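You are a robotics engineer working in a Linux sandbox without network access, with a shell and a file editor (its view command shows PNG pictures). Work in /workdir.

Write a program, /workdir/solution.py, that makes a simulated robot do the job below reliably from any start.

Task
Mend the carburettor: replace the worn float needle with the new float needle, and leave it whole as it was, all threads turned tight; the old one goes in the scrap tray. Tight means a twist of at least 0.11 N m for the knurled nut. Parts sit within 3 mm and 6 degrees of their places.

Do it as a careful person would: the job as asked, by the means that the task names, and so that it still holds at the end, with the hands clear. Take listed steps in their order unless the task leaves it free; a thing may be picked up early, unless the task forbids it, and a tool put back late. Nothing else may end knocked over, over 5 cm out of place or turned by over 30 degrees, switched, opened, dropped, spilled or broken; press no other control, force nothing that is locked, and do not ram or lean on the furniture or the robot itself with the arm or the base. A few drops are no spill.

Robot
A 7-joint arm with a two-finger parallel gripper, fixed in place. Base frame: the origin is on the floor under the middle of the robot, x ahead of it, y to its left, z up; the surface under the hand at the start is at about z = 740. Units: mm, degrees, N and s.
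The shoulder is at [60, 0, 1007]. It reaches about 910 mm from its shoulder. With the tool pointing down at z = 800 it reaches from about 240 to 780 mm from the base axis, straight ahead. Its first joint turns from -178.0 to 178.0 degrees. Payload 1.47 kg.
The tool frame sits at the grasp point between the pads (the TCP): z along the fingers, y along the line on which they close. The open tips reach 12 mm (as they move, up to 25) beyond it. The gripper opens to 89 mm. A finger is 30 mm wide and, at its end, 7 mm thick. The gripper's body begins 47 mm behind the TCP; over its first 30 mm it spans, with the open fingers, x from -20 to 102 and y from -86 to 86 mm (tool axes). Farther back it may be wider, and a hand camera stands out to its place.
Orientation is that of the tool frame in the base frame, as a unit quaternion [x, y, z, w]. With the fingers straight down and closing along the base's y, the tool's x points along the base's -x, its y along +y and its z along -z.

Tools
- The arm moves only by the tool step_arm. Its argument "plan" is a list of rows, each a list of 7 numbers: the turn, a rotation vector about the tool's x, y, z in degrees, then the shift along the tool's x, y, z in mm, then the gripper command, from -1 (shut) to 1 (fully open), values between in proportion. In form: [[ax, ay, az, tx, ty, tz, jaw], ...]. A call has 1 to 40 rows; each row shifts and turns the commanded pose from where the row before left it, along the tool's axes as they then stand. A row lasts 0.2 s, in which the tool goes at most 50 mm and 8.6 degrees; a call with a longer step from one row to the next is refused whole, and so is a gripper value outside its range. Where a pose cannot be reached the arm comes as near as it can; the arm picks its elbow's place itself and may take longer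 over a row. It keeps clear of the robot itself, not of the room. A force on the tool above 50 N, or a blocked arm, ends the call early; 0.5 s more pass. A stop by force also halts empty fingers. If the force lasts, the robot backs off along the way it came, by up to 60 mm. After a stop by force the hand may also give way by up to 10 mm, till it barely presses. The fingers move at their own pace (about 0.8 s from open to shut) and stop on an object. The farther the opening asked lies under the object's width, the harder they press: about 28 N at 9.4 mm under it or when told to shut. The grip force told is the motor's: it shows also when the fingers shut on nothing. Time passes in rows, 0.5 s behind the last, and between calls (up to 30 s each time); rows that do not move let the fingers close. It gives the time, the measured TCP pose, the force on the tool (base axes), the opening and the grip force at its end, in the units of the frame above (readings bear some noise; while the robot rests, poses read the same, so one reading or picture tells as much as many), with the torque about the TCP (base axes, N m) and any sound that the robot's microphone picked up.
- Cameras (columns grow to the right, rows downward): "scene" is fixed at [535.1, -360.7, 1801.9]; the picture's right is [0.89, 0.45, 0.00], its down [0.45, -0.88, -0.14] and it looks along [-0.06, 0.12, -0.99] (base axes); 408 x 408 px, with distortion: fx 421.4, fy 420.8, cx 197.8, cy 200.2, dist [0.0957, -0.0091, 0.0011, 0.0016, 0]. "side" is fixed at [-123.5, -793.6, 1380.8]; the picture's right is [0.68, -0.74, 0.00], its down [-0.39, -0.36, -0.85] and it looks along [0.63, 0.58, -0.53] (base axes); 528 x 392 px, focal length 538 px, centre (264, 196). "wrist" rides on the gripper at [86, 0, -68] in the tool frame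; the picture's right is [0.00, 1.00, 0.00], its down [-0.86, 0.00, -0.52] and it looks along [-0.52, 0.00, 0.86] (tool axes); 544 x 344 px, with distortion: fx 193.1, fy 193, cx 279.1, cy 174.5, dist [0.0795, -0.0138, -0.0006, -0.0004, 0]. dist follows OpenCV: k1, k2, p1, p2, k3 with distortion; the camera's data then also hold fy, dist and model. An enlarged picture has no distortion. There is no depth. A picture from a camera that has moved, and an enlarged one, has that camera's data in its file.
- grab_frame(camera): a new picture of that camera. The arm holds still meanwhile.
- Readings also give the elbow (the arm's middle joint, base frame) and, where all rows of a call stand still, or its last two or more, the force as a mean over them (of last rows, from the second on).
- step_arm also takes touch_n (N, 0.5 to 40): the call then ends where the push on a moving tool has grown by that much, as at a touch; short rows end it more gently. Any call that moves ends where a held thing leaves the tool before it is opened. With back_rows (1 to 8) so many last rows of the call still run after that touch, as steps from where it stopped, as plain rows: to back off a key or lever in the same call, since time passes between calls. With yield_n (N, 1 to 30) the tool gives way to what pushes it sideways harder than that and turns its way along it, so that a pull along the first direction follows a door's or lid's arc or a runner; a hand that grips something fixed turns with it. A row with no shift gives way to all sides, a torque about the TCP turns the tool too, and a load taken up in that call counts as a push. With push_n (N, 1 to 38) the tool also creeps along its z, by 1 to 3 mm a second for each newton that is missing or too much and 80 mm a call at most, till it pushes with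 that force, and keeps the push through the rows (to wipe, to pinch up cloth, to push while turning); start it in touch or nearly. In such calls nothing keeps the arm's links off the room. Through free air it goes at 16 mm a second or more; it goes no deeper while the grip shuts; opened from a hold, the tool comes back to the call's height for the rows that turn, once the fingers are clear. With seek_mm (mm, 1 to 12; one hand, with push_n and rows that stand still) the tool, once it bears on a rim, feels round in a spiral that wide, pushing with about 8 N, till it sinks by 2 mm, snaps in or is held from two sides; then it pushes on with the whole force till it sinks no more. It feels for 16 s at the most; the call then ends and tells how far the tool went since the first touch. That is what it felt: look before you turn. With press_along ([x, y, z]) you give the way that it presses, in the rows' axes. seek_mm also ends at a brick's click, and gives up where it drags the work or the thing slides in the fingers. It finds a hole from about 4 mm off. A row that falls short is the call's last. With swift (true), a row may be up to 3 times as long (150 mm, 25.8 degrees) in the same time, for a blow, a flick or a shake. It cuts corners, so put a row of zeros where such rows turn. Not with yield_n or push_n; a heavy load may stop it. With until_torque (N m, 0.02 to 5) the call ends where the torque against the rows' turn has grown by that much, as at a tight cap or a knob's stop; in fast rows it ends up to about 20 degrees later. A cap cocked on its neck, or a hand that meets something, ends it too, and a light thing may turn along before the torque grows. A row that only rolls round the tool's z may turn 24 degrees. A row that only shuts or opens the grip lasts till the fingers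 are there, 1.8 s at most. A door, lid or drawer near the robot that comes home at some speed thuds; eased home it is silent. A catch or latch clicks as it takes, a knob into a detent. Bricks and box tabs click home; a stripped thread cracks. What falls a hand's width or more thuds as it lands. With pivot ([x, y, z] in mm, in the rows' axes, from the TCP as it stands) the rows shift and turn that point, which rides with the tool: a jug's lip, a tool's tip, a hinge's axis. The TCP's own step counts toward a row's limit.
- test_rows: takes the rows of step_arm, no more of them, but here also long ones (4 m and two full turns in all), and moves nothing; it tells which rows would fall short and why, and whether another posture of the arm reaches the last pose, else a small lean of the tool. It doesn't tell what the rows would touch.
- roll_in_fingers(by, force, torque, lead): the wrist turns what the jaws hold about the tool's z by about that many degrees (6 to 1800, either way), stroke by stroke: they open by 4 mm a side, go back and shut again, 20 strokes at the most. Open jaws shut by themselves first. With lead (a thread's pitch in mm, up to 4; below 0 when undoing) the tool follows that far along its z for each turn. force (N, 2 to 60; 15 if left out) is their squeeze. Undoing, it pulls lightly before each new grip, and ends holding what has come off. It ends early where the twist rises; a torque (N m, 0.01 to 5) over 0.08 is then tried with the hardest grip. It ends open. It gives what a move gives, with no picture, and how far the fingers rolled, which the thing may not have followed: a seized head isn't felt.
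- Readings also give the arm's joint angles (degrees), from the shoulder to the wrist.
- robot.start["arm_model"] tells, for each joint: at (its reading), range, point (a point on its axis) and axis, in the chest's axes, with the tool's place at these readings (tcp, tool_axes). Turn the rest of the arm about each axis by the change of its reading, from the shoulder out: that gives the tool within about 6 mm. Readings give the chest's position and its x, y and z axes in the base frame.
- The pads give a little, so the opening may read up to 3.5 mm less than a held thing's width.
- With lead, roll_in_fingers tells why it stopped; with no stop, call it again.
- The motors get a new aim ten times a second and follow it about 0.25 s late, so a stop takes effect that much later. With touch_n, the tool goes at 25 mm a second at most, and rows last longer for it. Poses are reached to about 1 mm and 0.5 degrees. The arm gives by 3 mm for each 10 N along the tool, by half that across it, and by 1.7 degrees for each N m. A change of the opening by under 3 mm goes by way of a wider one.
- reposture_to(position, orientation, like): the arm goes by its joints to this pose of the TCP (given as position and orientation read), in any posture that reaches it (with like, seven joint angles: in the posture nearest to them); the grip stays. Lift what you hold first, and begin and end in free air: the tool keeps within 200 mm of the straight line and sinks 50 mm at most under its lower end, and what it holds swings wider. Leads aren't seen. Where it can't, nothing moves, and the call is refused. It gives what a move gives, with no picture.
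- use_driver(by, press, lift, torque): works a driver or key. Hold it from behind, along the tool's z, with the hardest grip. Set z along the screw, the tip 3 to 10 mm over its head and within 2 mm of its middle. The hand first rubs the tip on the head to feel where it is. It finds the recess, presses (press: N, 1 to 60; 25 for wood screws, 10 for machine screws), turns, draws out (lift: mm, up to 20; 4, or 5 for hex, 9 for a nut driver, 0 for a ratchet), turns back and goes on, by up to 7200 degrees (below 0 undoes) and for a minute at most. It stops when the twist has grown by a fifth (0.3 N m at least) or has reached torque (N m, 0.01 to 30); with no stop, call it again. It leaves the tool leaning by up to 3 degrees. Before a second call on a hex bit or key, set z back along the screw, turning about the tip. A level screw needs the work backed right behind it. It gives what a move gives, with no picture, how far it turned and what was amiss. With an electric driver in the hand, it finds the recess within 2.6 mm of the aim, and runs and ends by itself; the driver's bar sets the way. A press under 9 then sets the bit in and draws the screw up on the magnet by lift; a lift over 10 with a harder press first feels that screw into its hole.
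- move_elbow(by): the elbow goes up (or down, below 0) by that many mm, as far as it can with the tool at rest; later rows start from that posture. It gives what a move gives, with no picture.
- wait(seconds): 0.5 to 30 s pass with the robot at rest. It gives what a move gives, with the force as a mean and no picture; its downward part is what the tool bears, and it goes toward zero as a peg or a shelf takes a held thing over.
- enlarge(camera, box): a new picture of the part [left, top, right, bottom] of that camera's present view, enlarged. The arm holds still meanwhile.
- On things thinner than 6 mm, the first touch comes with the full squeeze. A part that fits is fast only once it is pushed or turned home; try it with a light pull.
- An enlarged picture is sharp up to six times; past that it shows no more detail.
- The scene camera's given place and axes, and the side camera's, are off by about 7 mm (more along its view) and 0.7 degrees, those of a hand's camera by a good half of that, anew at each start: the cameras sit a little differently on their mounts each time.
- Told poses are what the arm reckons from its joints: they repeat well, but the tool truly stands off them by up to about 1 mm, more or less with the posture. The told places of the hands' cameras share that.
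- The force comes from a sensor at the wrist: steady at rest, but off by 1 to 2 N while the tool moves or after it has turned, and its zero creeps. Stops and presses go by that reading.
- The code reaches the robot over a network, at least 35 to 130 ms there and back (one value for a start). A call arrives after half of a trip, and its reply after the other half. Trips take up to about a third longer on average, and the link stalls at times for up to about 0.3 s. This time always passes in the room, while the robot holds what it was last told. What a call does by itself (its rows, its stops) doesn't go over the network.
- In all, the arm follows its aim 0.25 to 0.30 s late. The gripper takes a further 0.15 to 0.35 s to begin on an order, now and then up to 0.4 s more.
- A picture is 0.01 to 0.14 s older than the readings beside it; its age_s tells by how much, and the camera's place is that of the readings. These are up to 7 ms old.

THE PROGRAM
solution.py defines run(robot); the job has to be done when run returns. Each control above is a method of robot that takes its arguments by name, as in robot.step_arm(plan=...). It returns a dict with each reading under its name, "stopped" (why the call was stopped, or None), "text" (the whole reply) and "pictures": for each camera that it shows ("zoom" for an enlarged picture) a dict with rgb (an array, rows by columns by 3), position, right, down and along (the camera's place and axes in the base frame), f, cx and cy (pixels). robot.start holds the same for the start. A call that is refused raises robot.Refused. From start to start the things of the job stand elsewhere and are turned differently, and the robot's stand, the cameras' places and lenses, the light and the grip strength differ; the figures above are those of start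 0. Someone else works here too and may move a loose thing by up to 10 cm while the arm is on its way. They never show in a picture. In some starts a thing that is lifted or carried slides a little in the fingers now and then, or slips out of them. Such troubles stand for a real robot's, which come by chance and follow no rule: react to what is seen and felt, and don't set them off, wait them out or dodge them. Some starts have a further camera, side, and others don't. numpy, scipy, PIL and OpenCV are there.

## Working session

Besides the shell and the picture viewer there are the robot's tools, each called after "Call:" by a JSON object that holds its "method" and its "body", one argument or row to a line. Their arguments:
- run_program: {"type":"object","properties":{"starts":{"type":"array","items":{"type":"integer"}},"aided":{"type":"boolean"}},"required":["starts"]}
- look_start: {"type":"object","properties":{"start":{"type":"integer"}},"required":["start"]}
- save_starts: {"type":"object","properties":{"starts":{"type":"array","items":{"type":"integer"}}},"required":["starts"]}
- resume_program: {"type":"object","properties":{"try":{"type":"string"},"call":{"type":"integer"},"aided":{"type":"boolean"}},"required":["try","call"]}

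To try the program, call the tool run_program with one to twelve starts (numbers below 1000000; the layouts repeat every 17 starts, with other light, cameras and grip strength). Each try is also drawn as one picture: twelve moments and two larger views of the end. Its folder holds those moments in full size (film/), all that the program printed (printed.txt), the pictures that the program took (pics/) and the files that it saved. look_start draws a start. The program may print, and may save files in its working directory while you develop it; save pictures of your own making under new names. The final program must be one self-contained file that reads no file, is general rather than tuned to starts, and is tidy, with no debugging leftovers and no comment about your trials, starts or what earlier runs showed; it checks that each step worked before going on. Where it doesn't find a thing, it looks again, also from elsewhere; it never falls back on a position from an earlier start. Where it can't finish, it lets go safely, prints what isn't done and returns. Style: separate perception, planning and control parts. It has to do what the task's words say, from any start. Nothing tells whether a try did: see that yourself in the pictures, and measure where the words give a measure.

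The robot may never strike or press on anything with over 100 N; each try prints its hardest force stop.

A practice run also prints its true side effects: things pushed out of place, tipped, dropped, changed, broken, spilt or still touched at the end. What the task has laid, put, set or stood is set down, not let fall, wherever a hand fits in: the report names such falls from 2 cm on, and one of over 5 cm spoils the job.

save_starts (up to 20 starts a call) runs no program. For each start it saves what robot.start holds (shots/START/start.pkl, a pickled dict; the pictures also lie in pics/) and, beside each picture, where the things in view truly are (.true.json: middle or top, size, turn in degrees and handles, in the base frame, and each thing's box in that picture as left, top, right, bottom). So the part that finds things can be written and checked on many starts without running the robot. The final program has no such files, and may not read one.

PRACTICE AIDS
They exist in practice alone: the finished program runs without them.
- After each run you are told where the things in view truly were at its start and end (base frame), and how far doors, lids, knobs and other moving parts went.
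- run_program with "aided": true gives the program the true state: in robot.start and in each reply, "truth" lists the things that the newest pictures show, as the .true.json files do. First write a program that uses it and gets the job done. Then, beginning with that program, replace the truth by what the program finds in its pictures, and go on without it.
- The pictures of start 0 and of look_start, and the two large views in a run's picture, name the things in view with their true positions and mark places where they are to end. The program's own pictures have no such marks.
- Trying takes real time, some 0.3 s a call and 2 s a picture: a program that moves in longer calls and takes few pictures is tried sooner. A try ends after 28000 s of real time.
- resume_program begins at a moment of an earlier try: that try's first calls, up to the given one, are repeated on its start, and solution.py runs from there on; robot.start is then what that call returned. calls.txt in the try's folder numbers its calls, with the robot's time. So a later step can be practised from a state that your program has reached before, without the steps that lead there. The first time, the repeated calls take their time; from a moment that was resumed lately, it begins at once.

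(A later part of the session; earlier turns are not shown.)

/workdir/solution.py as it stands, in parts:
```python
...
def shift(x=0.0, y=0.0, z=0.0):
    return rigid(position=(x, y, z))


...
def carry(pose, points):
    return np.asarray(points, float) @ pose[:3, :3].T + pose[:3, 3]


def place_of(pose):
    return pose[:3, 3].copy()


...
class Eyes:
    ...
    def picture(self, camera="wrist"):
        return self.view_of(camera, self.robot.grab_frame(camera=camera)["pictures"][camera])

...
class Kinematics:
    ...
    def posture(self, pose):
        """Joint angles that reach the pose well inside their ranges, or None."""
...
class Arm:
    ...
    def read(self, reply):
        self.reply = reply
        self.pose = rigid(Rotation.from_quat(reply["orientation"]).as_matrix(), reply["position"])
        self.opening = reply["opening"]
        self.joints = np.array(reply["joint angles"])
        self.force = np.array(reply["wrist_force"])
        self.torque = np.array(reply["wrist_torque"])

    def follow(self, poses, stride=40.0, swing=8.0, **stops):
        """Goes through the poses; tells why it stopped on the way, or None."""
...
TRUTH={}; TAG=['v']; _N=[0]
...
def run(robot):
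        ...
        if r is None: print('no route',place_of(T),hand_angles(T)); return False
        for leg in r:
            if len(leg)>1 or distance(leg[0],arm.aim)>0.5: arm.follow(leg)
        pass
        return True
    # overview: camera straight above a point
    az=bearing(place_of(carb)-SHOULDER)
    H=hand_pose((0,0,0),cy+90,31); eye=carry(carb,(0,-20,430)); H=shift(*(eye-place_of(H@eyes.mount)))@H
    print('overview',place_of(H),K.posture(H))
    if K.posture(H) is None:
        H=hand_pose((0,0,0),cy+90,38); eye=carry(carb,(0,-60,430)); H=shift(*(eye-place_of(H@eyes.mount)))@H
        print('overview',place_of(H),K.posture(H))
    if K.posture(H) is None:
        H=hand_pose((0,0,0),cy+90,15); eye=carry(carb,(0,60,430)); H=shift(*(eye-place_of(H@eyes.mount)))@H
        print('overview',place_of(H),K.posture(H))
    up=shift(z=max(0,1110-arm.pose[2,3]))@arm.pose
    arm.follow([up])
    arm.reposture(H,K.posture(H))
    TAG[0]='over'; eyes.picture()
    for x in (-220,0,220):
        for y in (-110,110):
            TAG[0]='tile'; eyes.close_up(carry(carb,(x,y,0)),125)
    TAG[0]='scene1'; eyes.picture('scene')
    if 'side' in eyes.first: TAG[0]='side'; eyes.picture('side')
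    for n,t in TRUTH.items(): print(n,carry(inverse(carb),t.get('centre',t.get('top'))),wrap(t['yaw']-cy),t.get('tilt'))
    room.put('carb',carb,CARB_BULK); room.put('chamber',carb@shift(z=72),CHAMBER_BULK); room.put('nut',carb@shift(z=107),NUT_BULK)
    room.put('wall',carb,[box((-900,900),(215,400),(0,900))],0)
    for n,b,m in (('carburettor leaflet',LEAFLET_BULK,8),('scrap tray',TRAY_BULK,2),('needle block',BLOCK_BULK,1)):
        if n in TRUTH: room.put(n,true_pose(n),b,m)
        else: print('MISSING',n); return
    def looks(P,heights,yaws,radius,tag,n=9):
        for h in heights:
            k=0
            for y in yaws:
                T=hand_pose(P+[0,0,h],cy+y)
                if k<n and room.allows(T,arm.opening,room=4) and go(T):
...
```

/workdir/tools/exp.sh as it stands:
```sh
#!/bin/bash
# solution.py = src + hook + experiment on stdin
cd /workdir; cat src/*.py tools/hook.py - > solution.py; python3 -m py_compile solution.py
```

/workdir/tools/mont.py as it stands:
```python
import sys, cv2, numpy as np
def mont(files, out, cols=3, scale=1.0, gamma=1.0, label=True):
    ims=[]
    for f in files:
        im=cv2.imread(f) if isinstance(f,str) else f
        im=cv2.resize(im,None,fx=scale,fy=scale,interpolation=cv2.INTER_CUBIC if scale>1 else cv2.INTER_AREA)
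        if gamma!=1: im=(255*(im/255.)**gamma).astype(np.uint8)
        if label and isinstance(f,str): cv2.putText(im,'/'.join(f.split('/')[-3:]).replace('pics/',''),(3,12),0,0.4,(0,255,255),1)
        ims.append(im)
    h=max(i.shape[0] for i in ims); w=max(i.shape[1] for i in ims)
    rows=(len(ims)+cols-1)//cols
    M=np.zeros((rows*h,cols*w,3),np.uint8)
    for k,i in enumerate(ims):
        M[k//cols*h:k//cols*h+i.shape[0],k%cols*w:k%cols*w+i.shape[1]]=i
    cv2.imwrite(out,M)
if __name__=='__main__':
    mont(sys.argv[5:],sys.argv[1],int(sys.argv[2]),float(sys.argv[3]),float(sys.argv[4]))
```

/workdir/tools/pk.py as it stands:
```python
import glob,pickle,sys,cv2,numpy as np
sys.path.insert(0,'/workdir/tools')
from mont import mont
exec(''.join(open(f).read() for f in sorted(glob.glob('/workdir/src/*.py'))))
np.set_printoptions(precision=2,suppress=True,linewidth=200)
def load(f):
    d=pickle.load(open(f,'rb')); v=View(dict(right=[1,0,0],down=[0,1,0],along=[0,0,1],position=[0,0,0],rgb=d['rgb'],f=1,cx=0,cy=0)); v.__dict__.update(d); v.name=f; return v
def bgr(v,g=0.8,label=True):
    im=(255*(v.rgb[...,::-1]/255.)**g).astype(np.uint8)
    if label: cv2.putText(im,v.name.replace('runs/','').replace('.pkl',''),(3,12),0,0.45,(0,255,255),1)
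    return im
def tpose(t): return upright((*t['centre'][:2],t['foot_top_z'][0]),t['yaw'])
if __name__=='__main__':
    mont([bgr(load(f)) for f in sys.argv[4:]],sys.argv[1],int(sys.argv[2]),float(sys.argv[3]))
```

View /workdir/v/a.png

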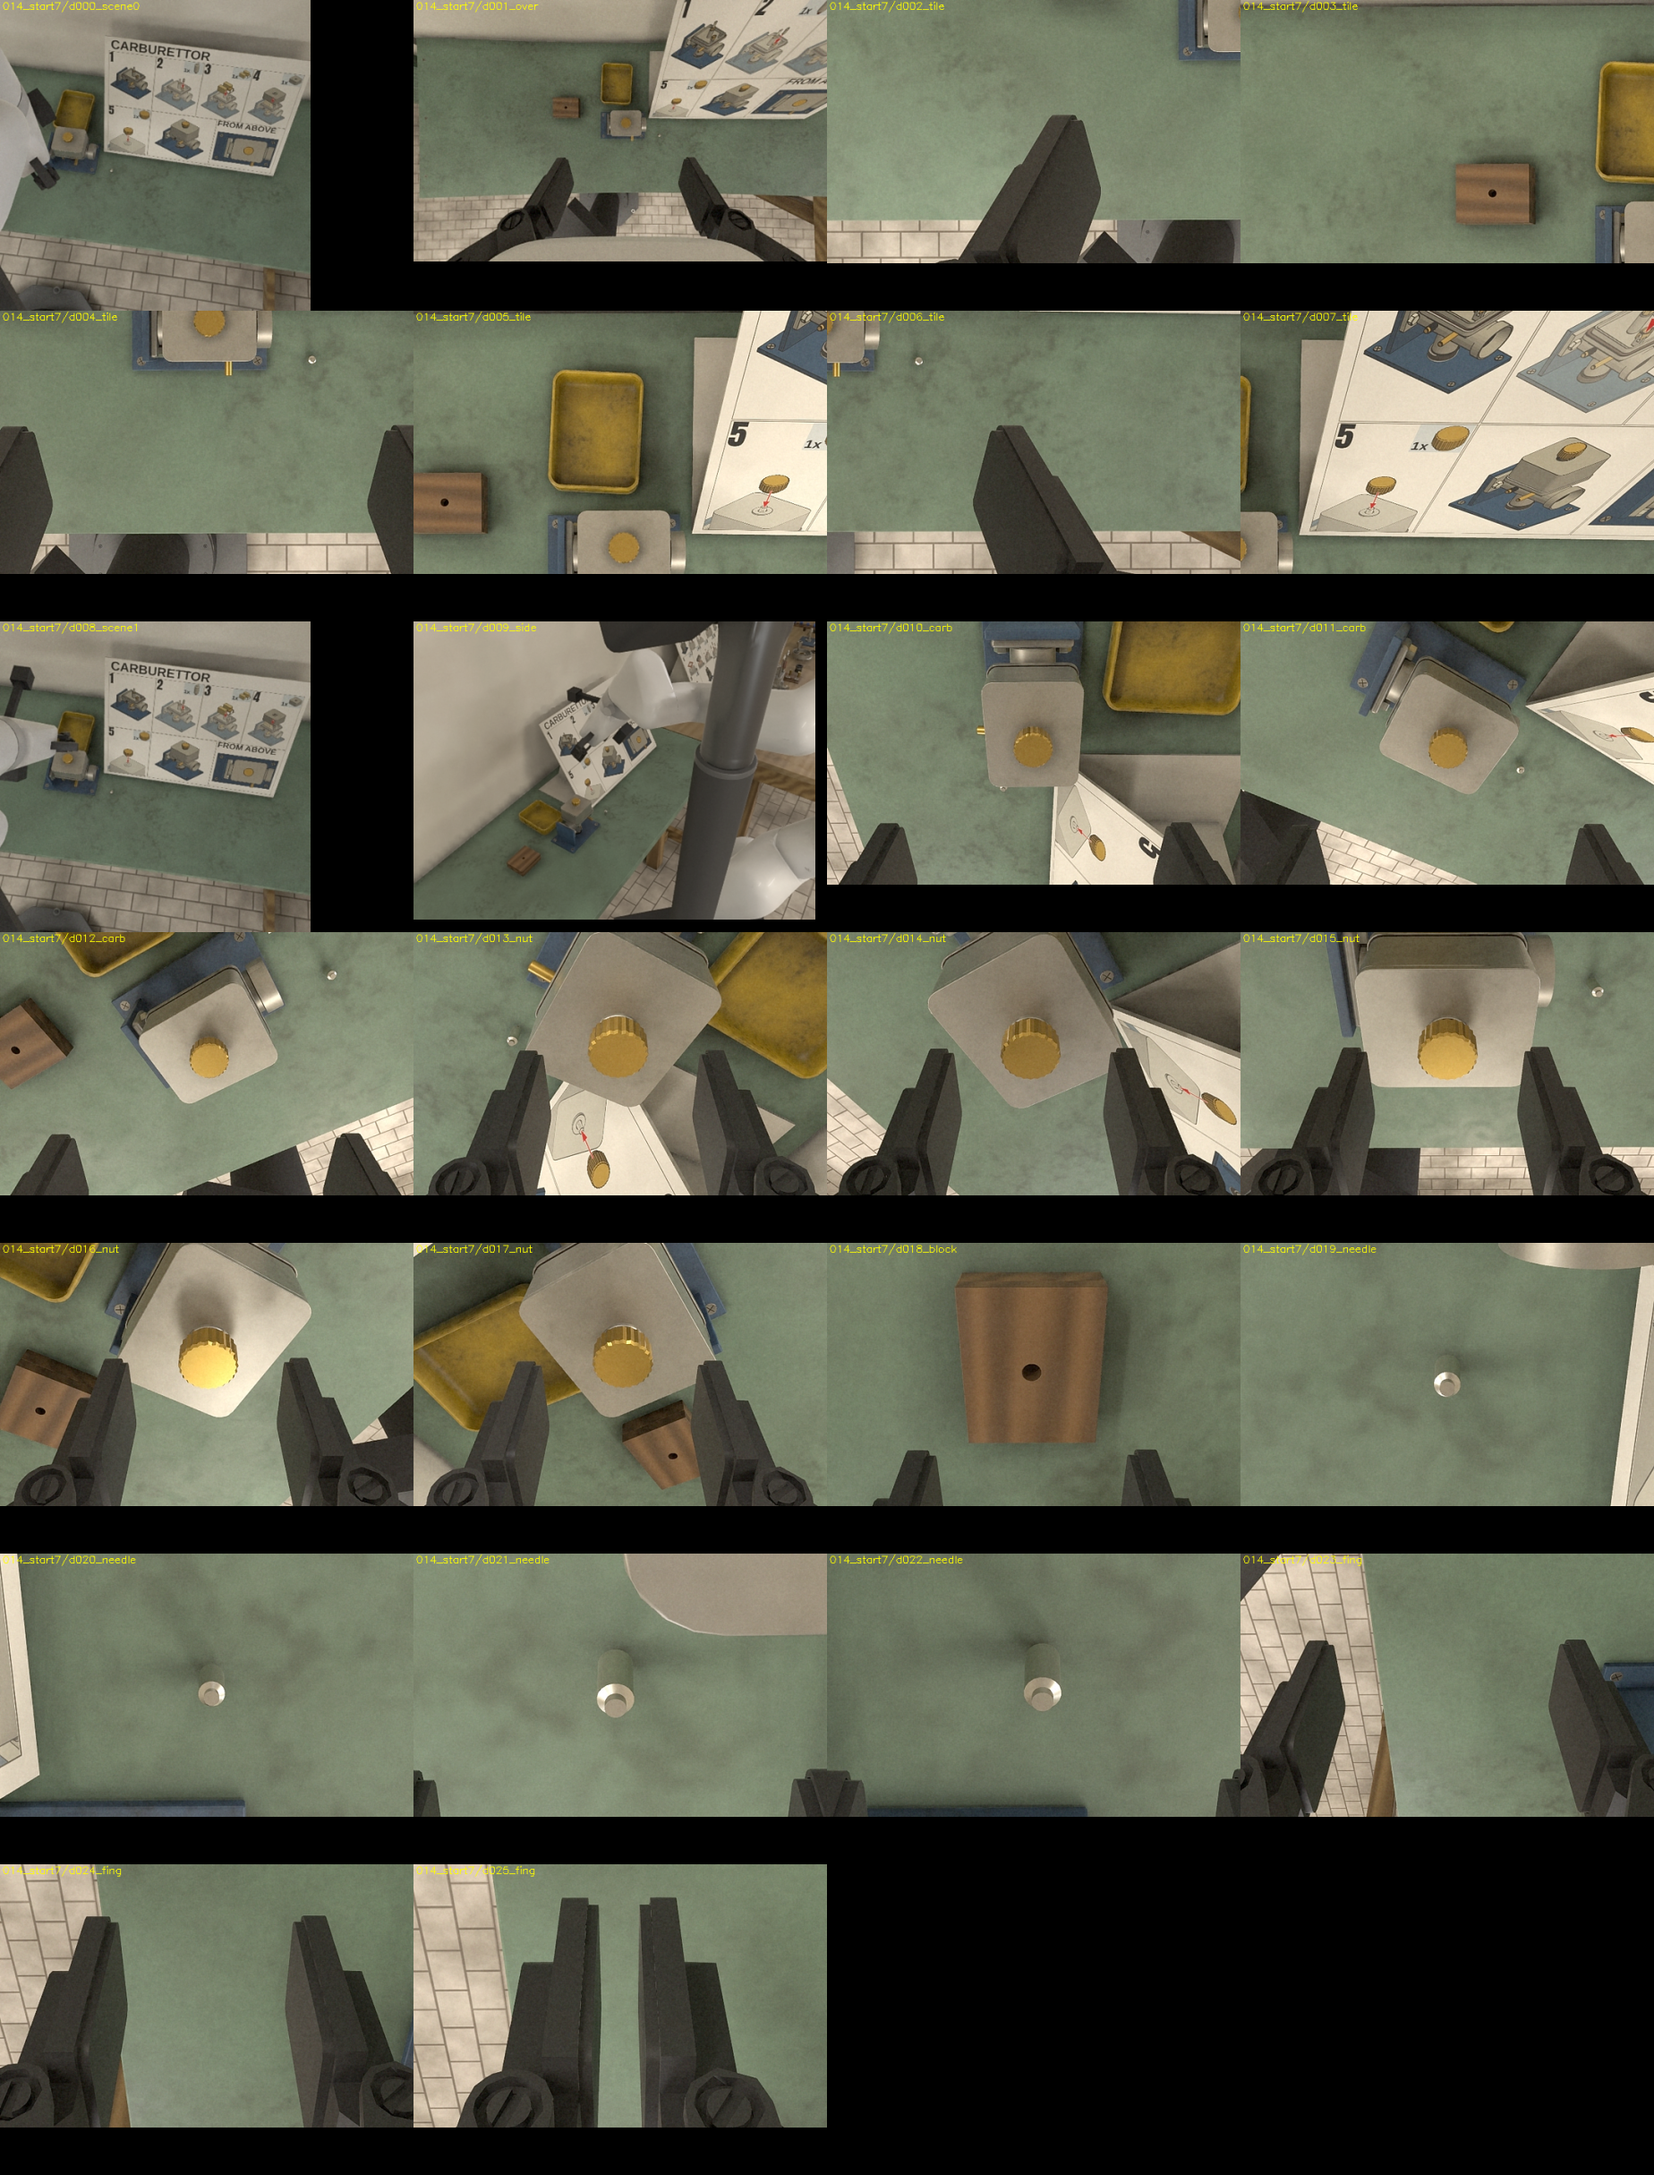

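Call:
{"method": "run_program", "body": {
  "starts": [1,2,3,4,5,6,8,9],
  "aided": true
}}

```text
start 1: the program ran to its end; ended at 6 s after 12 calls; force stops 0; side effects: none; picture: runs/015_start1/film.png
truly, at the start (base frame, mm): new float needle middle [412.0, 259.0, 743.0], turned -162.0 degrees; float chamber middle [453.0, 332.0, 829.0], turned -45.0 degrees; knurled nut middle [453.0, 332.0, 854.0], turned -45.0 degrees; carb scrap top [573.0, 170.0, 744.0], turned -45.0 degrees; scrap tray middle [573.0, 170.0, 752.0], turned -45.0 degrees
truly, at the end (base frame, mm): new float needle middle [412.0, 259.0, 743.0], turned -162.0 degrees; float chamber middle [453.0, 332.0, 829.0], turned -45.0 degrees; knurled nut middle [453.0, 332.0, 854.0], turned -45.0 degrees; carb scrap top [573.0, 170.0, 744.0], turned -45.0 degrees; needle block middle [368.0, 488.0, 750.0], turned -45.0 degrees; scrap tray middle [573.0, 170.0, 752.0], turned -45.0 degrees
overview [ 410.98  289.46 1066.79] [ 38.41 -26.56   0.   137.89   5.39  37.96  -9.9 ]
new float needle [ 22.63 -80.61   3.  ] -117.0 90
float chamber [ 0.  0. 89.] 0.0 0
knurled nut [  0.   0. 114.] 0.0 0
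carb scrap [199.4 -29.7   4. ] 0.0 None
scrap tray [199.4 -29.7  12. ] 0.0 0
needle block [-170.41   50.2    10.  ] 0.0 0
MISSING carburettor leaflet

start 2: the program ran to its end; ended at 76 s after 52 calls; force stops 0; side effects: none; picture: runs/015_start2/film.png
truly, at the start (base frame, mm): new float needle middle [459.0, 144.0, 743.0], turned 106.0 degrees; float chamber middle [455.0, -85.0, 829.0], turned -90.0 degrees; knurled nut middle [455.0, -85.0, 854.0], turned -90.0 degrees; carb scrap top [425.0, -285.0, 744.0], turned -90.0 degrees; scrap tray middle [425.0, -285.0, 752.0], turned -90.0 degrees; carburettor leaflet middle [597.0, -386.0, 873.0], turned -91.0 degrees
truly, at the end (base frame, mm): new float needle middle [459.0, 144.0, 743.0], turned 106.0 degrees; float chamber middle [455.0, -85.0, 829.0], turned -90.0 degrees; knurled nut middle [455.0, -85.0, 854.0], turned -90.0 degrees; carb scrap top [425.0, -285.0, 744.0], turned -90.0 degrees; needle block middle [505.0, 85.0, 750.0], turned -90.0 degrees; scrap tray middle [425.0, -285.0, 752.0], turned -90.0 degrees
overview [ 395.41  -85.39 1067.35] [-19.56 -50.55   0.   151.73  13.04  50.03 -25.33]
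new float needle [-229.    4.    3.] -164.0 90
float chamber [ 0.  0. 89.] 0.0 0
knurled nut [  0.   0. 114.] 0.0 0
carb scrap [200. -30.   4.] 0.0 None
scrap tray [200. -30.  12.] 0.0 0
carburettor leaflet [301. 142. 133.] -1.0 0
needle block [-170.   50.   10.] 0.0 0

start 3: the program ran to its end; ended at 61 s after 52 calls; force stops 0; side effects: none; picture: runs/015_start3/film.png
truly, at the start (base frame, mm): new float needle middle [472.0, 432.0, 750.0], turned -162.0 degrees; float chamber middle [523.0, 191.0, 829.0], turned -45.0 degrees; knurled nut middle [523.0, 191.0, 854.0], turned -45.0 degrees; carb scrap top [578.0, 289.0, 744.0], turned 62.0 degrees; needle block middle [438.0, 346.0, 750.0], turned -45.0 degrees; scrap tray middle [578.0, 289.0, 752.0], turned 62.0 degrees
truly, at the end (base frame, mm): float chamber middle [523.0, 191.0, 829.0], turned -45.0 degrees; knurled nut middle [523.0, 191.0, 854.0], turned -45.0 degrees; carb scrap top [578.0, 289.0, 744.0], turned 62.0 degrees; needle block middle [438.0, 346.0, 750.0], turned -45.0 degrees; scrap tray middle [578.0, 289.0, 752.0], turned 62.0 degrees
overview [ 480.93  149.36 1067.47] [ 13.69 -25.98   0.   135.71  22.08  45.23 -43.47]
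new float needle [-206.48  134.35   10.  ] -117.0 0
float chamber [ 0. -0. 89.] 0.0 0
knurled nut [  0.  -0. 114.] 0.0 0
carb scrap [-30.41 108.19   4.  ] 107.0 None
needle block [-169.71   49.5    10.  ] 0.0 0
scrap tray [-30.41 108.19  12.  ] 107.0 0
carburettor leaflet [356.38  41.01 133.  ] -17.0 0
no route [472. 432. 900.] (-45.0, 0.0)
no route [472. 432. 820.] (-45.0, 0.0)

start 4: the program ran to its end; ended at 82 s after 55 calls; force stops 0; side effects: none; picture: runs/015_start4/film.png
truly, at the start (base frame, mm): new float needle middle [414.0, -184.0, 743.0], turned -89.0 degrees; float chamber middle [455.0, -85.0, 829.0], turned -90.0 degrees; knurled nut middle [455.0, -85.0, 854.0], turned -90.0 degrees; carb scrap top [425.0, -285.0, 744.0], turned -90.0 degrees; scrap tray middle [425.0, -285.0, 752.0], turned -90.0 degrees; carburettor leaflet middle [591.0, -412.0, 873.0], turned -89.0 degrees
truly, at the end (base frame, mm): new float needle middle [414.0, -184.0, 743.0], turned -89.0 degrees; float chamber middle [455.0, -85.0, 829.0], turned -90.0 degrees; knurled nut middle [455.0, -85.0, 854.0], turned -90.0 degrees; carb scrap top [425.0, -285.0, 744.0], turned -90.0 degrees; needle block middle [505.0, 85.0, 750.0], turned -90.0 degrees; scrap tray middle [425.0, -285.0, 752.0], turned -90.0 degrees
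overview [ 395.43  -86.   1067.13] [-19.65 -50.53   0.   151.75  13.03  49.98 -25.46]
new float needle [ 99. -41.   3.] 1.0 90
float chamber [ 0.  0. 89.] 0.0 0
knurled nut [  0.   0. 114.] 0.0 0
carb scrap [200. -30.   4.] 0.0 None
scrap tray [200. -30.  12.] 0.0 0
carburettor leaflet [327. 136. 133.] 1.0 0
needle block [-170.   50.   10.] 0.0 0

start 5: the program ran to its end; ended at 58 s after 52 calls; force stops 0; side effects: none; picture: runs/015_start5/film.png
truly, at the start (base frame, mm): new float needle middle [540.0, -18.0, 750.0], turned -8.0 degrees; float chamber middle [405.0, -185.0, 829.0], turned -90.0 degrees; knurled nut middle [405.0, -185.0, 854.0], turned -90.0 degrees; carb scrap top [375.0, -385.0, 744.0], turned -90.0 degrees; scrap tray middle [375.0, -385.0, 752.0], turned -90.0 degrees; carburettor leaflet middle [541.0, -518.0, 873.0], turned -90.0 degrees
truly, at the end (base frame, mm): new float needle middle [540.0, -18.0, 750.0], turned -8.0 degrees; float chamber middle [405.0, -185.0, 829.0], turned -90.0 degrees; knurled nut middle [405.0, -185.0, 854.0], turned -90.0 degrees; carb scrap top [375.0, -385.0, 744.0], turned -90.0 degrees; needle block middle [455.0, -15.0, 750.0], turned -90.0 degrees; scrap tray middle [375.0, -385.0, 752.0], turned -90.0 degrees
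overview [ 346.07 -185.13 1067.62] [-45.38 -46.9    0.   147.83  25.36  58.79 -54.77]
new float needle [-167.  135.   10.] 82.0 0
float chamber [ 0.  0. 89.] 0.0 0
knurled nut [  0.   0. 114.] 0.0 0
carb scrap [200. -30.   4.] 0.0 None
scrap tray [200. -30.  12.] 0.0 0
carburettor leaflet [333. 136. 133.] 0.0 0
needle block [-170.   50.   10.] 0.0 0
no route [540. -18. 900.] (-90.0, 0.0)
no route [540. -18. 820.] (-90.0, 0.0)

start 6: the program ran to its end; ended at 5 s after 12 calls; force stops 0; side effects: none; picture: runs/015_start6/film.png
truly, at the start (base frame, mm): float chamber middle [488.0, 297.0, 829.0], turned -45.0 degrees; knurled nut middle [488.0, 297.0, 854.0], turned -45.0 degrees; carb scrap top [608.0, 134.0, 744.0], turned -45.0 degrees; needle block middle [403.0, 453.0, 750.0], turned -45.0 degrees
truly, at the end (base frame, mm): float chamber middle [488.0, 297.0, 829.0], turned -45.0 degrees; knurled nut middle [488.0, 297.0, 854.0], turned -45.0 degrees; carb scrap top [608.0, 134.0, 744.0], turned -45.0 degrees; needle block middle [403.0, 453.0, 750.0], turned -45.0 degrees; scrap tray middle [608.0, 134.0, 752.0], turned -45.0 degrees
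overview [ 446.17  254.88 1067.37] [ 31.07 -24.58   0.   135.98  11.28  38.94 -20.79]
float chamber [ 0.  0. 89.] 0.0 0
knurled nut [  0.   0. 114.] 0.0 0
carb scrap [200.11 -30.41   4.  ] 0.0 None
needle block [-170.41   50.2    10.  ] 0.0 0
scrap tray [200.11 -30.41  12.  ] 0.0 0
new float needle [ 12.02 -84.15  10.  ] -54.0 0
MISSING carburettor leaflet

start 8: the program ran to its end; ended at 66 s after 50 calls; force stops 0; side effects: none; picture: runs/015_start8/film.png
truly, at the start (base frame, mm): float chamber middle [488.0, 297.0, 829.0], turned -45.0 degrees; knurled nut middle [488.0, 297.0, 854.0], turned -45.0 degrees; carb scrap top [552.0, 380.0, 744.0], turned -148.0 degrees; needle block middle [403.0, 453.0, 750.0], turned -45.0 degrees; scrap tray middle [552.0, 380.0, 752.0], turned -148.0 degrees; carburettor leaflet middle [710.0, 112.0, 873.0], turned -63.0 degrees
truly, at the end (base frame, mm): new float needle middle [403.0, 307.0, 750.0], turned -21.0 degrees; float chamber middle [488.0, 297.0, 829.0], turned -45.0 degrees; knurled nut middle [488.0, 297.0, 854.0], turned -45.0 degrees; carb scrap top [552.0, 380.0, 744.0], turned -148.0 degrees; needle block middle [403.0, 453.0, 750.0], turned -45.0 degrees; scrap tray middle [552.0, 380.0, 752.0], turned -148.0 degrees
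overview [ 445.86  255.43 1067.47] [ 31.18 -24.5    0.   135.9   11.24  38.86 -20.67]
float chamber [ 0.  0. 89.] 0.0 0
knurled nut [  0.   0. 114.] 0.0 0
carb scrap [-13.44 103.94   4.  ] -103.0 None
needle block [-170.41   50.2    10.  ] 0.0 0
scrap tray [-13.44 103.94  12.  ] -103.0 0
carburettor leaflet [287.79  26.16 133.  ] -18.0 0
new float needle [-67.18 -53.03  10.  ] 24.0 0

start 9: the program ran to its end; ended at 7 s after 12 calls; force stops 0; side effects: none; picture: runs/015_start9/film.png
truly, at the start (base frame, mm): float chamber middle [405.0, -235.0, 829.0], turned -90.0 degrees; knurled nut middle [405.0, -235.0, 854.0], turned -90.0 degrees; carb scrap top [375.0, -435.0, 744.0], turned -90.0 degrees; needle block middle [455.0, -65.0, 750.0], turned -90.0 degrees
truly, at the end (base frame, mm): new float needle middle [443.0, 18.0, 750.0], turned -99.0 degrees; float chamber middle [405.0, -235.0, 829.0], turned -90.0 degrees; knurled nut middle [405.0, -235.0, 854.0], turned -90.0 degrees; carb scrap top [375.0, -435.0, 744.0], turned -90.0 degrees; needle block middle [455.0, -65.0, 750.0], turned -90.0 degrees; scrap tray middle [375.0, -435.0, 752.0], turned -90.0 degrees
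overview [ 344.9  -234.8  1067.04] [-52.3  -38.19   0.   142.33  28.4   58.99 -63.54]
float chamber [ 0.  0. 89.] 0.0 0
knurled nut [  0.   0. 114.] 0.0 0
carb scrap [200. -30.   4.] 0.0 None
needle block [-170.   50.   10.] 0.0 0
scrap tray [200. -30.  12.] 0.0 0
new float needle [-253.   38.   10.] -9.0 0
MISSING carburettor leaflet
```

```bash
cd /workdir; python3 - <<'EOF'
s=open('solution.py').read()
s=s.replace("    TAG[0]='scene1'; eyes.picture('scene')\n","""    TAG[0]='scene1'; eyes.picture('scene')
    if 'carburettor leaflet' not in TRUTH:
        arm.follow([shift(*(carb[:3,0]*150))@H]); TAG[0]='over2'; eyes.picture(); arm.follow([H])
    if 'carburettor leaflet' not in TRUTH:
        TRUTH['carburettor leaflet']=dict(centre=carry(carb,(315,115,133)),yaw=cy,foot_top_z=[740,1005],guess=True); print('guess')
""")
s=s.replace("    for n,t in TRUTH.items(): print(","    for n,t in TRUTH.items():\n        if n in('new float needle','carburettor leaflet','scrap tray'): print(")
s=s.replace("print('overview',place_of(H),K.posture(H))","pass")
open('solution.py','w').write(s)
EOF
```

```text
(no output)
```

Call:
{"method": "run_program", "body": {
  "starts": [1,6,9,10,11,12,13,14,15,16],
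  "aided": true
}}

```text
start 1: the program ran to its end; ended at 81 s after 57 calls; force stops 0; side effects: none; picture: runs/016_start1/film.png
truly, at the start (base frame, mm): new float needle middle [412.0, 259.0, 743.0], turned -162.0 degrees; float chamber middle [453.0, 332.0, 829.0], turned -45.0 degrees; knurled nut middle [453.0, 332.0, 854.0], turned -45.0 degrees; carb scrap top [573.0, 170.0, 744.0], turned -45.0 degrees; scrap tray middle [573.0, 170.0, 752.0], turned -45.0 degrees
truly, at the end (base frame, mm): new float needle middle [412.0, 259.0, 743.0], turned -162.0 degrees; float chamber middle [453.0, 332.0, 829.0], turned -45.0 degrees; knurled nut middle [453.0, 332.0, 854.0], turned -45.0 degrees; carb scrap top [573.0, 170.0, 744.0], turned -45.0 degrees; needle block middle [368.0, 488.0, 750.0], turned -45.0 degrees; scrap tray middle [573.0, 170.0, 752.0], turned -45.0 degrees
new float needle [ 22.63 -80.61   3.  ] -117.0 90
scrap tray [199.4 -29.7  12. ] 0.0 0
carburettor leaflet [354.26 127.99 133.  ] 0.0 0

start 6: the program ran to its end; ended at 70 s after 53 calls; force stops 0; side effects: none; picture: runs/016_start6/film.png
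truly, at the start (base frame, mm): float chamber middle [488.0, 297.0, 829.0], turned -45.0 degrees; knurled nut middle [488.0, 297.0, 854.0], turned -45.0 degrees; carb scrap top [608.0, 134.0, 744.0], turned -45.0 degrees; needle block middle [403.0, 453.0, 750.0], turned -45.0 degrees
truly, at the end (base frame, mm): new float needle middle [437.0, 229.0, 750.0], turned -99.0 degrees; float chamber middle [488.0, 297.0, 829.0], turned -45.0 degrees; knurled nut middle [488.0, 297.0, 854.0], turned -45.0 degrees; carb scrap top [608.0, 134.0, 744.0], turned -45.0 degrees; needle block middle [403.0, 453.0, 750.0], turned -45.0 degrees; scrap tray middle [608.0, 134.0, 752.0], turned -45.0 degrees
scrap tray [200.11 -30.41  12.  ] 0.0 0
new float needle [ 12.02 -84.15  10.  ] -54.0 0
carburettor leaflet [338.7  133.64 133.  ] 0.0 0

start 9: the program ran to its end; ended at 81 s after 55 calls; force stops 0; side effects: none; picture: runs/016_start9/film.png
truly, at the start (base frame, mm): float chamber middle [405.0, -235.0, 829.0], turned -90.0 degrees; knurled nut middle [405.0, -235.0, 854.0], turned -90.0 degrees; carb scrap top [375.0, -435.0, 744.0], turned -90.0 degrees; needle block middle [455.0, -65.0, 750.0], turned -90.0 degrees
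truly, at the end (base frame, mm): new float needle middle [443.0, 18.0, 750.0], turned -99.0 degrees; float chamber middle [405.0, -235.0, 829.0], turned -90.0 degrees; knurled nut middle [405.0, -235.0, 854.0], turned -90.0 degrees; carb scrap top [375.0, -435.0, 744.0], turned -90.0 degrees; needle block middle [455.0, -65.0, 750.0], turned -90.0 degrees; scrap tray middle [375.0, -435.0, 752.0], turned -90.0 degrees
scrap tray [200. -30.  12.] 0.0 0
new float needle [-253.   38.   10.] -9.0 0
carburettor leaflet [345. 144. 133.] 0.0 0

start 10: the program ran to its end; ended at 76 s after 57 calls; force stops 0; side effects: none; picture: runs/016_start10/film.png
truly, at the start (base frame, mm): new float needle middle [100.0, 562.0, 743.0], turned -105.0 degrees; float chamber middle [185.0, 505.0, 829.0], turned 0.0 degrees; knurled nut middle [185.0, 505.0, 854.0], turned 0.0 degrees; carb scrap top [385.0, 475.0, 744.0], turned 0.0 degrees; needle block middle [15.0, 555.0, 750.0], turned 0.0 degrees
truly, at the end (base frame, mm): new float needle middle [100.0, 562.0, 743.0], turned -105.0 degrees; float chamber middle [185.0, 505.0, 829.0], turned 0.0 degrees; knurled nut middle [185.0, 505.0, 854.0], turned 0.0 degrees; carb scrap top [385.0, 475.0, 744.0], turned 0.0 degrees; needle block middle [15.0, 555.0, 750.0], turned 0.0 degrees; scrap tray middle [385.0, 475.0, 752.0], turned 0.0 degrees
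new float needle [-85.  57.   3.] -105.0 90
scrap tray [200. -30.  12.] 0.0 0
carburettor leaflet [345. 143. 133.] 0.0 0

start 11: the program ran to its end; ended at 79 s after 55 calls; force stops 0; side effects: none; picture: runs/016_start11/film.png
truly, at the start (base frame, mm): float chamber middle [455.0, -235.0, 829.0], turned -90.0 degrees; knurled nut middle [455.0, -235.0, 854.0], turned -90.0 degrees; carb scrap top [425.0, -435.0, 744.0], turned -90.0 degrees; needle block middle [505.0, -65.0, 750.0], turned -90.0 degrees; scrap tray middle [425.0, -435.0, 752.0], turned -90.0 degrees
truly, at the end (base frame, mm): new float needle middle [430.0, -86.0, 750.0], turned -33.0 degrees; float chamber middle [455.0, -235.0, 829.0], turned -90.0 degrees; knurled nut middle [455.0, -235.0, 854.0], turned -90.0 degrees; carb scrap top [425.0, -435.0, 744.0], turned -90.0 degrees; needle block middle [505.0, -65.0, 750.0], turned -90.0 degrees; scrap tray middle [425.0, -435.0, 752.0], turned -90.0 degrees
scrap tray [200. -30.  12.] 0.0 0
new float needle [-149.  -25.   10.] 57.0 0
carburettor leaflet [332. 139. 133.] 1.0 0

start 12: the program ran to its end; ended at 64 s after 50 calls; force stops 0; side effects: none; picture: runs/016_start12/film.png
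truly, at the start (base frame, mm): float chamber middle [156.0, -488.0, 829.0], turned -135.0 degrees; knurled nut middle [156.0, -488.0, 854.0], turned -135.0 degrees; carb scrap top [-7.0, -608.0, 744.0], turned -135.0 degrees; scrap tray middle [-7.0, -608.0, 752.0], turned -135.0 degrees; carburettor leaflet middle [-3.0, -826.0, 873.0], turned -135.0 degrees
truly, at the end (base frame, mm): new float needle middle [176.0, -405.0, 750.0], turned -2.0 degrees; float chamber middle [156.0, -488.0, 829.0], turned -135.0 degrees; knurled nut middle [156.0, -488.0, 854.0], turned -135.0 degrees; carb scrap top [-7.0, -608.0, 744.0], turned -135.0 degrees; needle block middle [311.0, -403.0, 750.0], turned -135.0 degrees; scrap tray middle [-7.0, -608.0, 752.0], turned -135.0 degrees
scrap tray [200.11 -30.41  12.  ] 0.0 0
carburettor leaflet [351.43 126.57 133.  ] 0.0 0
new float needle [-72.83 -44.55  10.  ] 133.0 0

start 13: the program ran to its end; ended at 64 s after 50 calls; force stops 0; side effects: none; picture: runs/016_start13/film.png
truly, at the start (base frame, mm): new float needle middle [487.0, 275.0, 743.0], turned 146.0 degrees; float chamber middle [453.0, 332.0, 829.0], turned -45.0 degrees; knurled nut middle [453.0, 332.0, 854.0], turned -45.0 degrees; carb scrap top [573.0, 170.0, 744.0], turned -45.0 degrees; needle block middle [368.0, 488.0, 750.0], turned -45.0 degrees; scrap tray middle [573.0, 170.0, 752.0], turned -45.0 degrees
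truly, at the end (base frame, mm): new float needle middle [487.0, 275.0, 743.0], turned 146.0 degrees; float chamber middle [453.0, 332.0, 829.0], turned -45.0 degrees; knurled nut middle [453.0, 332.0, 854.0], turned -45.0 degrees; carb scrap top [573.0, 170.0, 744.0], turned -45.0 degrees; needle block middle [368.0, 488.0, 750.0], turned -45.0 degrees; scrap tray middle [573.0, 170.0, 752.0], turned -45.0 degrees
new float needle [ 64.35 -16.26   3.  ] -169.0 90
scrap tray [199.4 -29.7  12. ] 0.0 0
carburettor leaflet [351.43 143.54 133.  ] -1.0 0

start 14: the program ran to its end; ended at 80 s after 58 calls; force stops 0; side effects: none; picture: runs/016_start14/film.png
truly, at the start (base frame, mm): new float needle middle [348.0, 369.0, 743.0], turned -141.0 degrees; float chamber middle [417.0, 297.0, 829.0], turned -45.0 degrees; knurled nut middle [417.0, 297.0, 854.0], turned -45.0 degrees; carb scrap top [537.0, 134.0, 744.0], turned -45.0 degrees; scrap tray middle [537.0, 134.0, 752.0], turned -45.0 degrees
truly, at the end (base frame, mm): new float needle middle [348.0, 369.0, 743.0], turned -141.0 degrees; float chamber middle [417.0, 297.0, 829.0], turned -45.0 degrees; knurled nut middle [417.0, 297.0, 854.0], turned -45.0 degrees; carb scrap top [537.0, 134.0, 744.0], turned -45.0 degrees; needle block middle [332.0, 453.0, 750.0], turned -45.0 degrees; scrap tray middle [537.0, 134.0, 752.0], turned -45.0 degrees
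new float needle [-99.7    2.12   3.  ] -96.0 90
scrap tray [200.11 -30.41  12.  ] 0.0 0
carburettor leaflet [340.12 135.06 133.  ] -1.0 0

start 15: the program ran to its end; ended at 74 s after 52 calls; force stops 0; side effects: none; picture: runs/016_start15/film.png
truly, at the start (base frame, mm): new float needle middle [334.0, -54.0, 750.0], turned -119.0 degrees; float chamber middle [405.0, -185.0, 829.0], turned -90.0 degrees; knurled nut middle [405.0, -185.0, 854.0], turned -90.0 degrees; carb scrap top [375.0, -385.0, 744.0], turned -90.0 degrees; scrap tray middle [375.0, -385.0, 752.0], turned -90.0 degrees; carburettor leaflet middle [543.0, -500.0, 873.0], turned -92.0 degrees
truly, at the end (base frame, mm): new float needle middle [334.0, -54.0, 750.0], turned -119.0 degrees; float chamber middle [405.0, -185.0, 829.0], turned -90.0 degrees; knurled nut middle [405.0, -185.0, 854.0], turned -90.0 degrees; carb scrap top [375.0, -385.0, 744.0], turned -90.0 degrees; needle block middle [455.0, -15.0, 750.0], turned -90.0 degrees; scrap tray middle [375.0, -385.0, 752.0], turned -90.0 degrees
new float needle [-131.  -71.   10.] -29.0 0
scrap tray [200. -30.  12.] 0.0 0
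carburettor leaflet [315. 138. 133.] -2.0 0

start 16: the program ran to its end; ended at 76 s after 52 calls; force stops 0; side effects: none; picture: runs/016_start16/film.png
truly, at the start (base frame, mm): new float needle middle [415.0, 378.0, 750.0], turned -26.0 degrees; float chamber middle [559.0, 297.0, 829.0], turned -45.0 degrees; knurled nut middle [559.0, 297.0, 854.0], turned -45.0 degrees; carb scrap top [642.0, 371.0, 744.0], turned 53.0 degrees
truly, at the end (base frame, mm): new float needle middle [415.0, 378.0, 750.0], turned -26.0 degrees; float chamber middle [559.0, 297.0, 829.0], turned -45.0 degrees; knurled nut middle [559.0, 297.0, 854.0], turned -45.0 degrees; carb scrap top [642.0, 371.0, 744.0], turned 53.0 degrees; needle block middle [474.0, 453.0, 750.0], turned -45.0 degrees; scrap tray middle [642.0, 371.0, 752.0], turned 53.0 degrees
new float needle [-159.1   -44.55   10.  ] 19.0 0
scrap tray [  6.36 111.02  12.  ] 98.0 0
carburettor leaflet [334.46 115.26 133.  ] -5.0 0
```

```bash
cd /workdir; rm -rf runs/015_start{1,6,9}; for s in 0 7; do ln -sfn ../runs/014_start$s /workdir/v/s$s; done; for s in 2 3 4 5 8; do ln -sfn ../runs/015_start$s v/s$s; done; for s in 1 6 9 10 11 12 13 14 15 16; do ln -sfn ../runs/016_start$s v/s$s; done; python3 tools/pk.py v/a.png 4 0.75 v/s{1,2,4,10,13,14,8,12}/d*needle.pkl
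```

```text
(no output)
```

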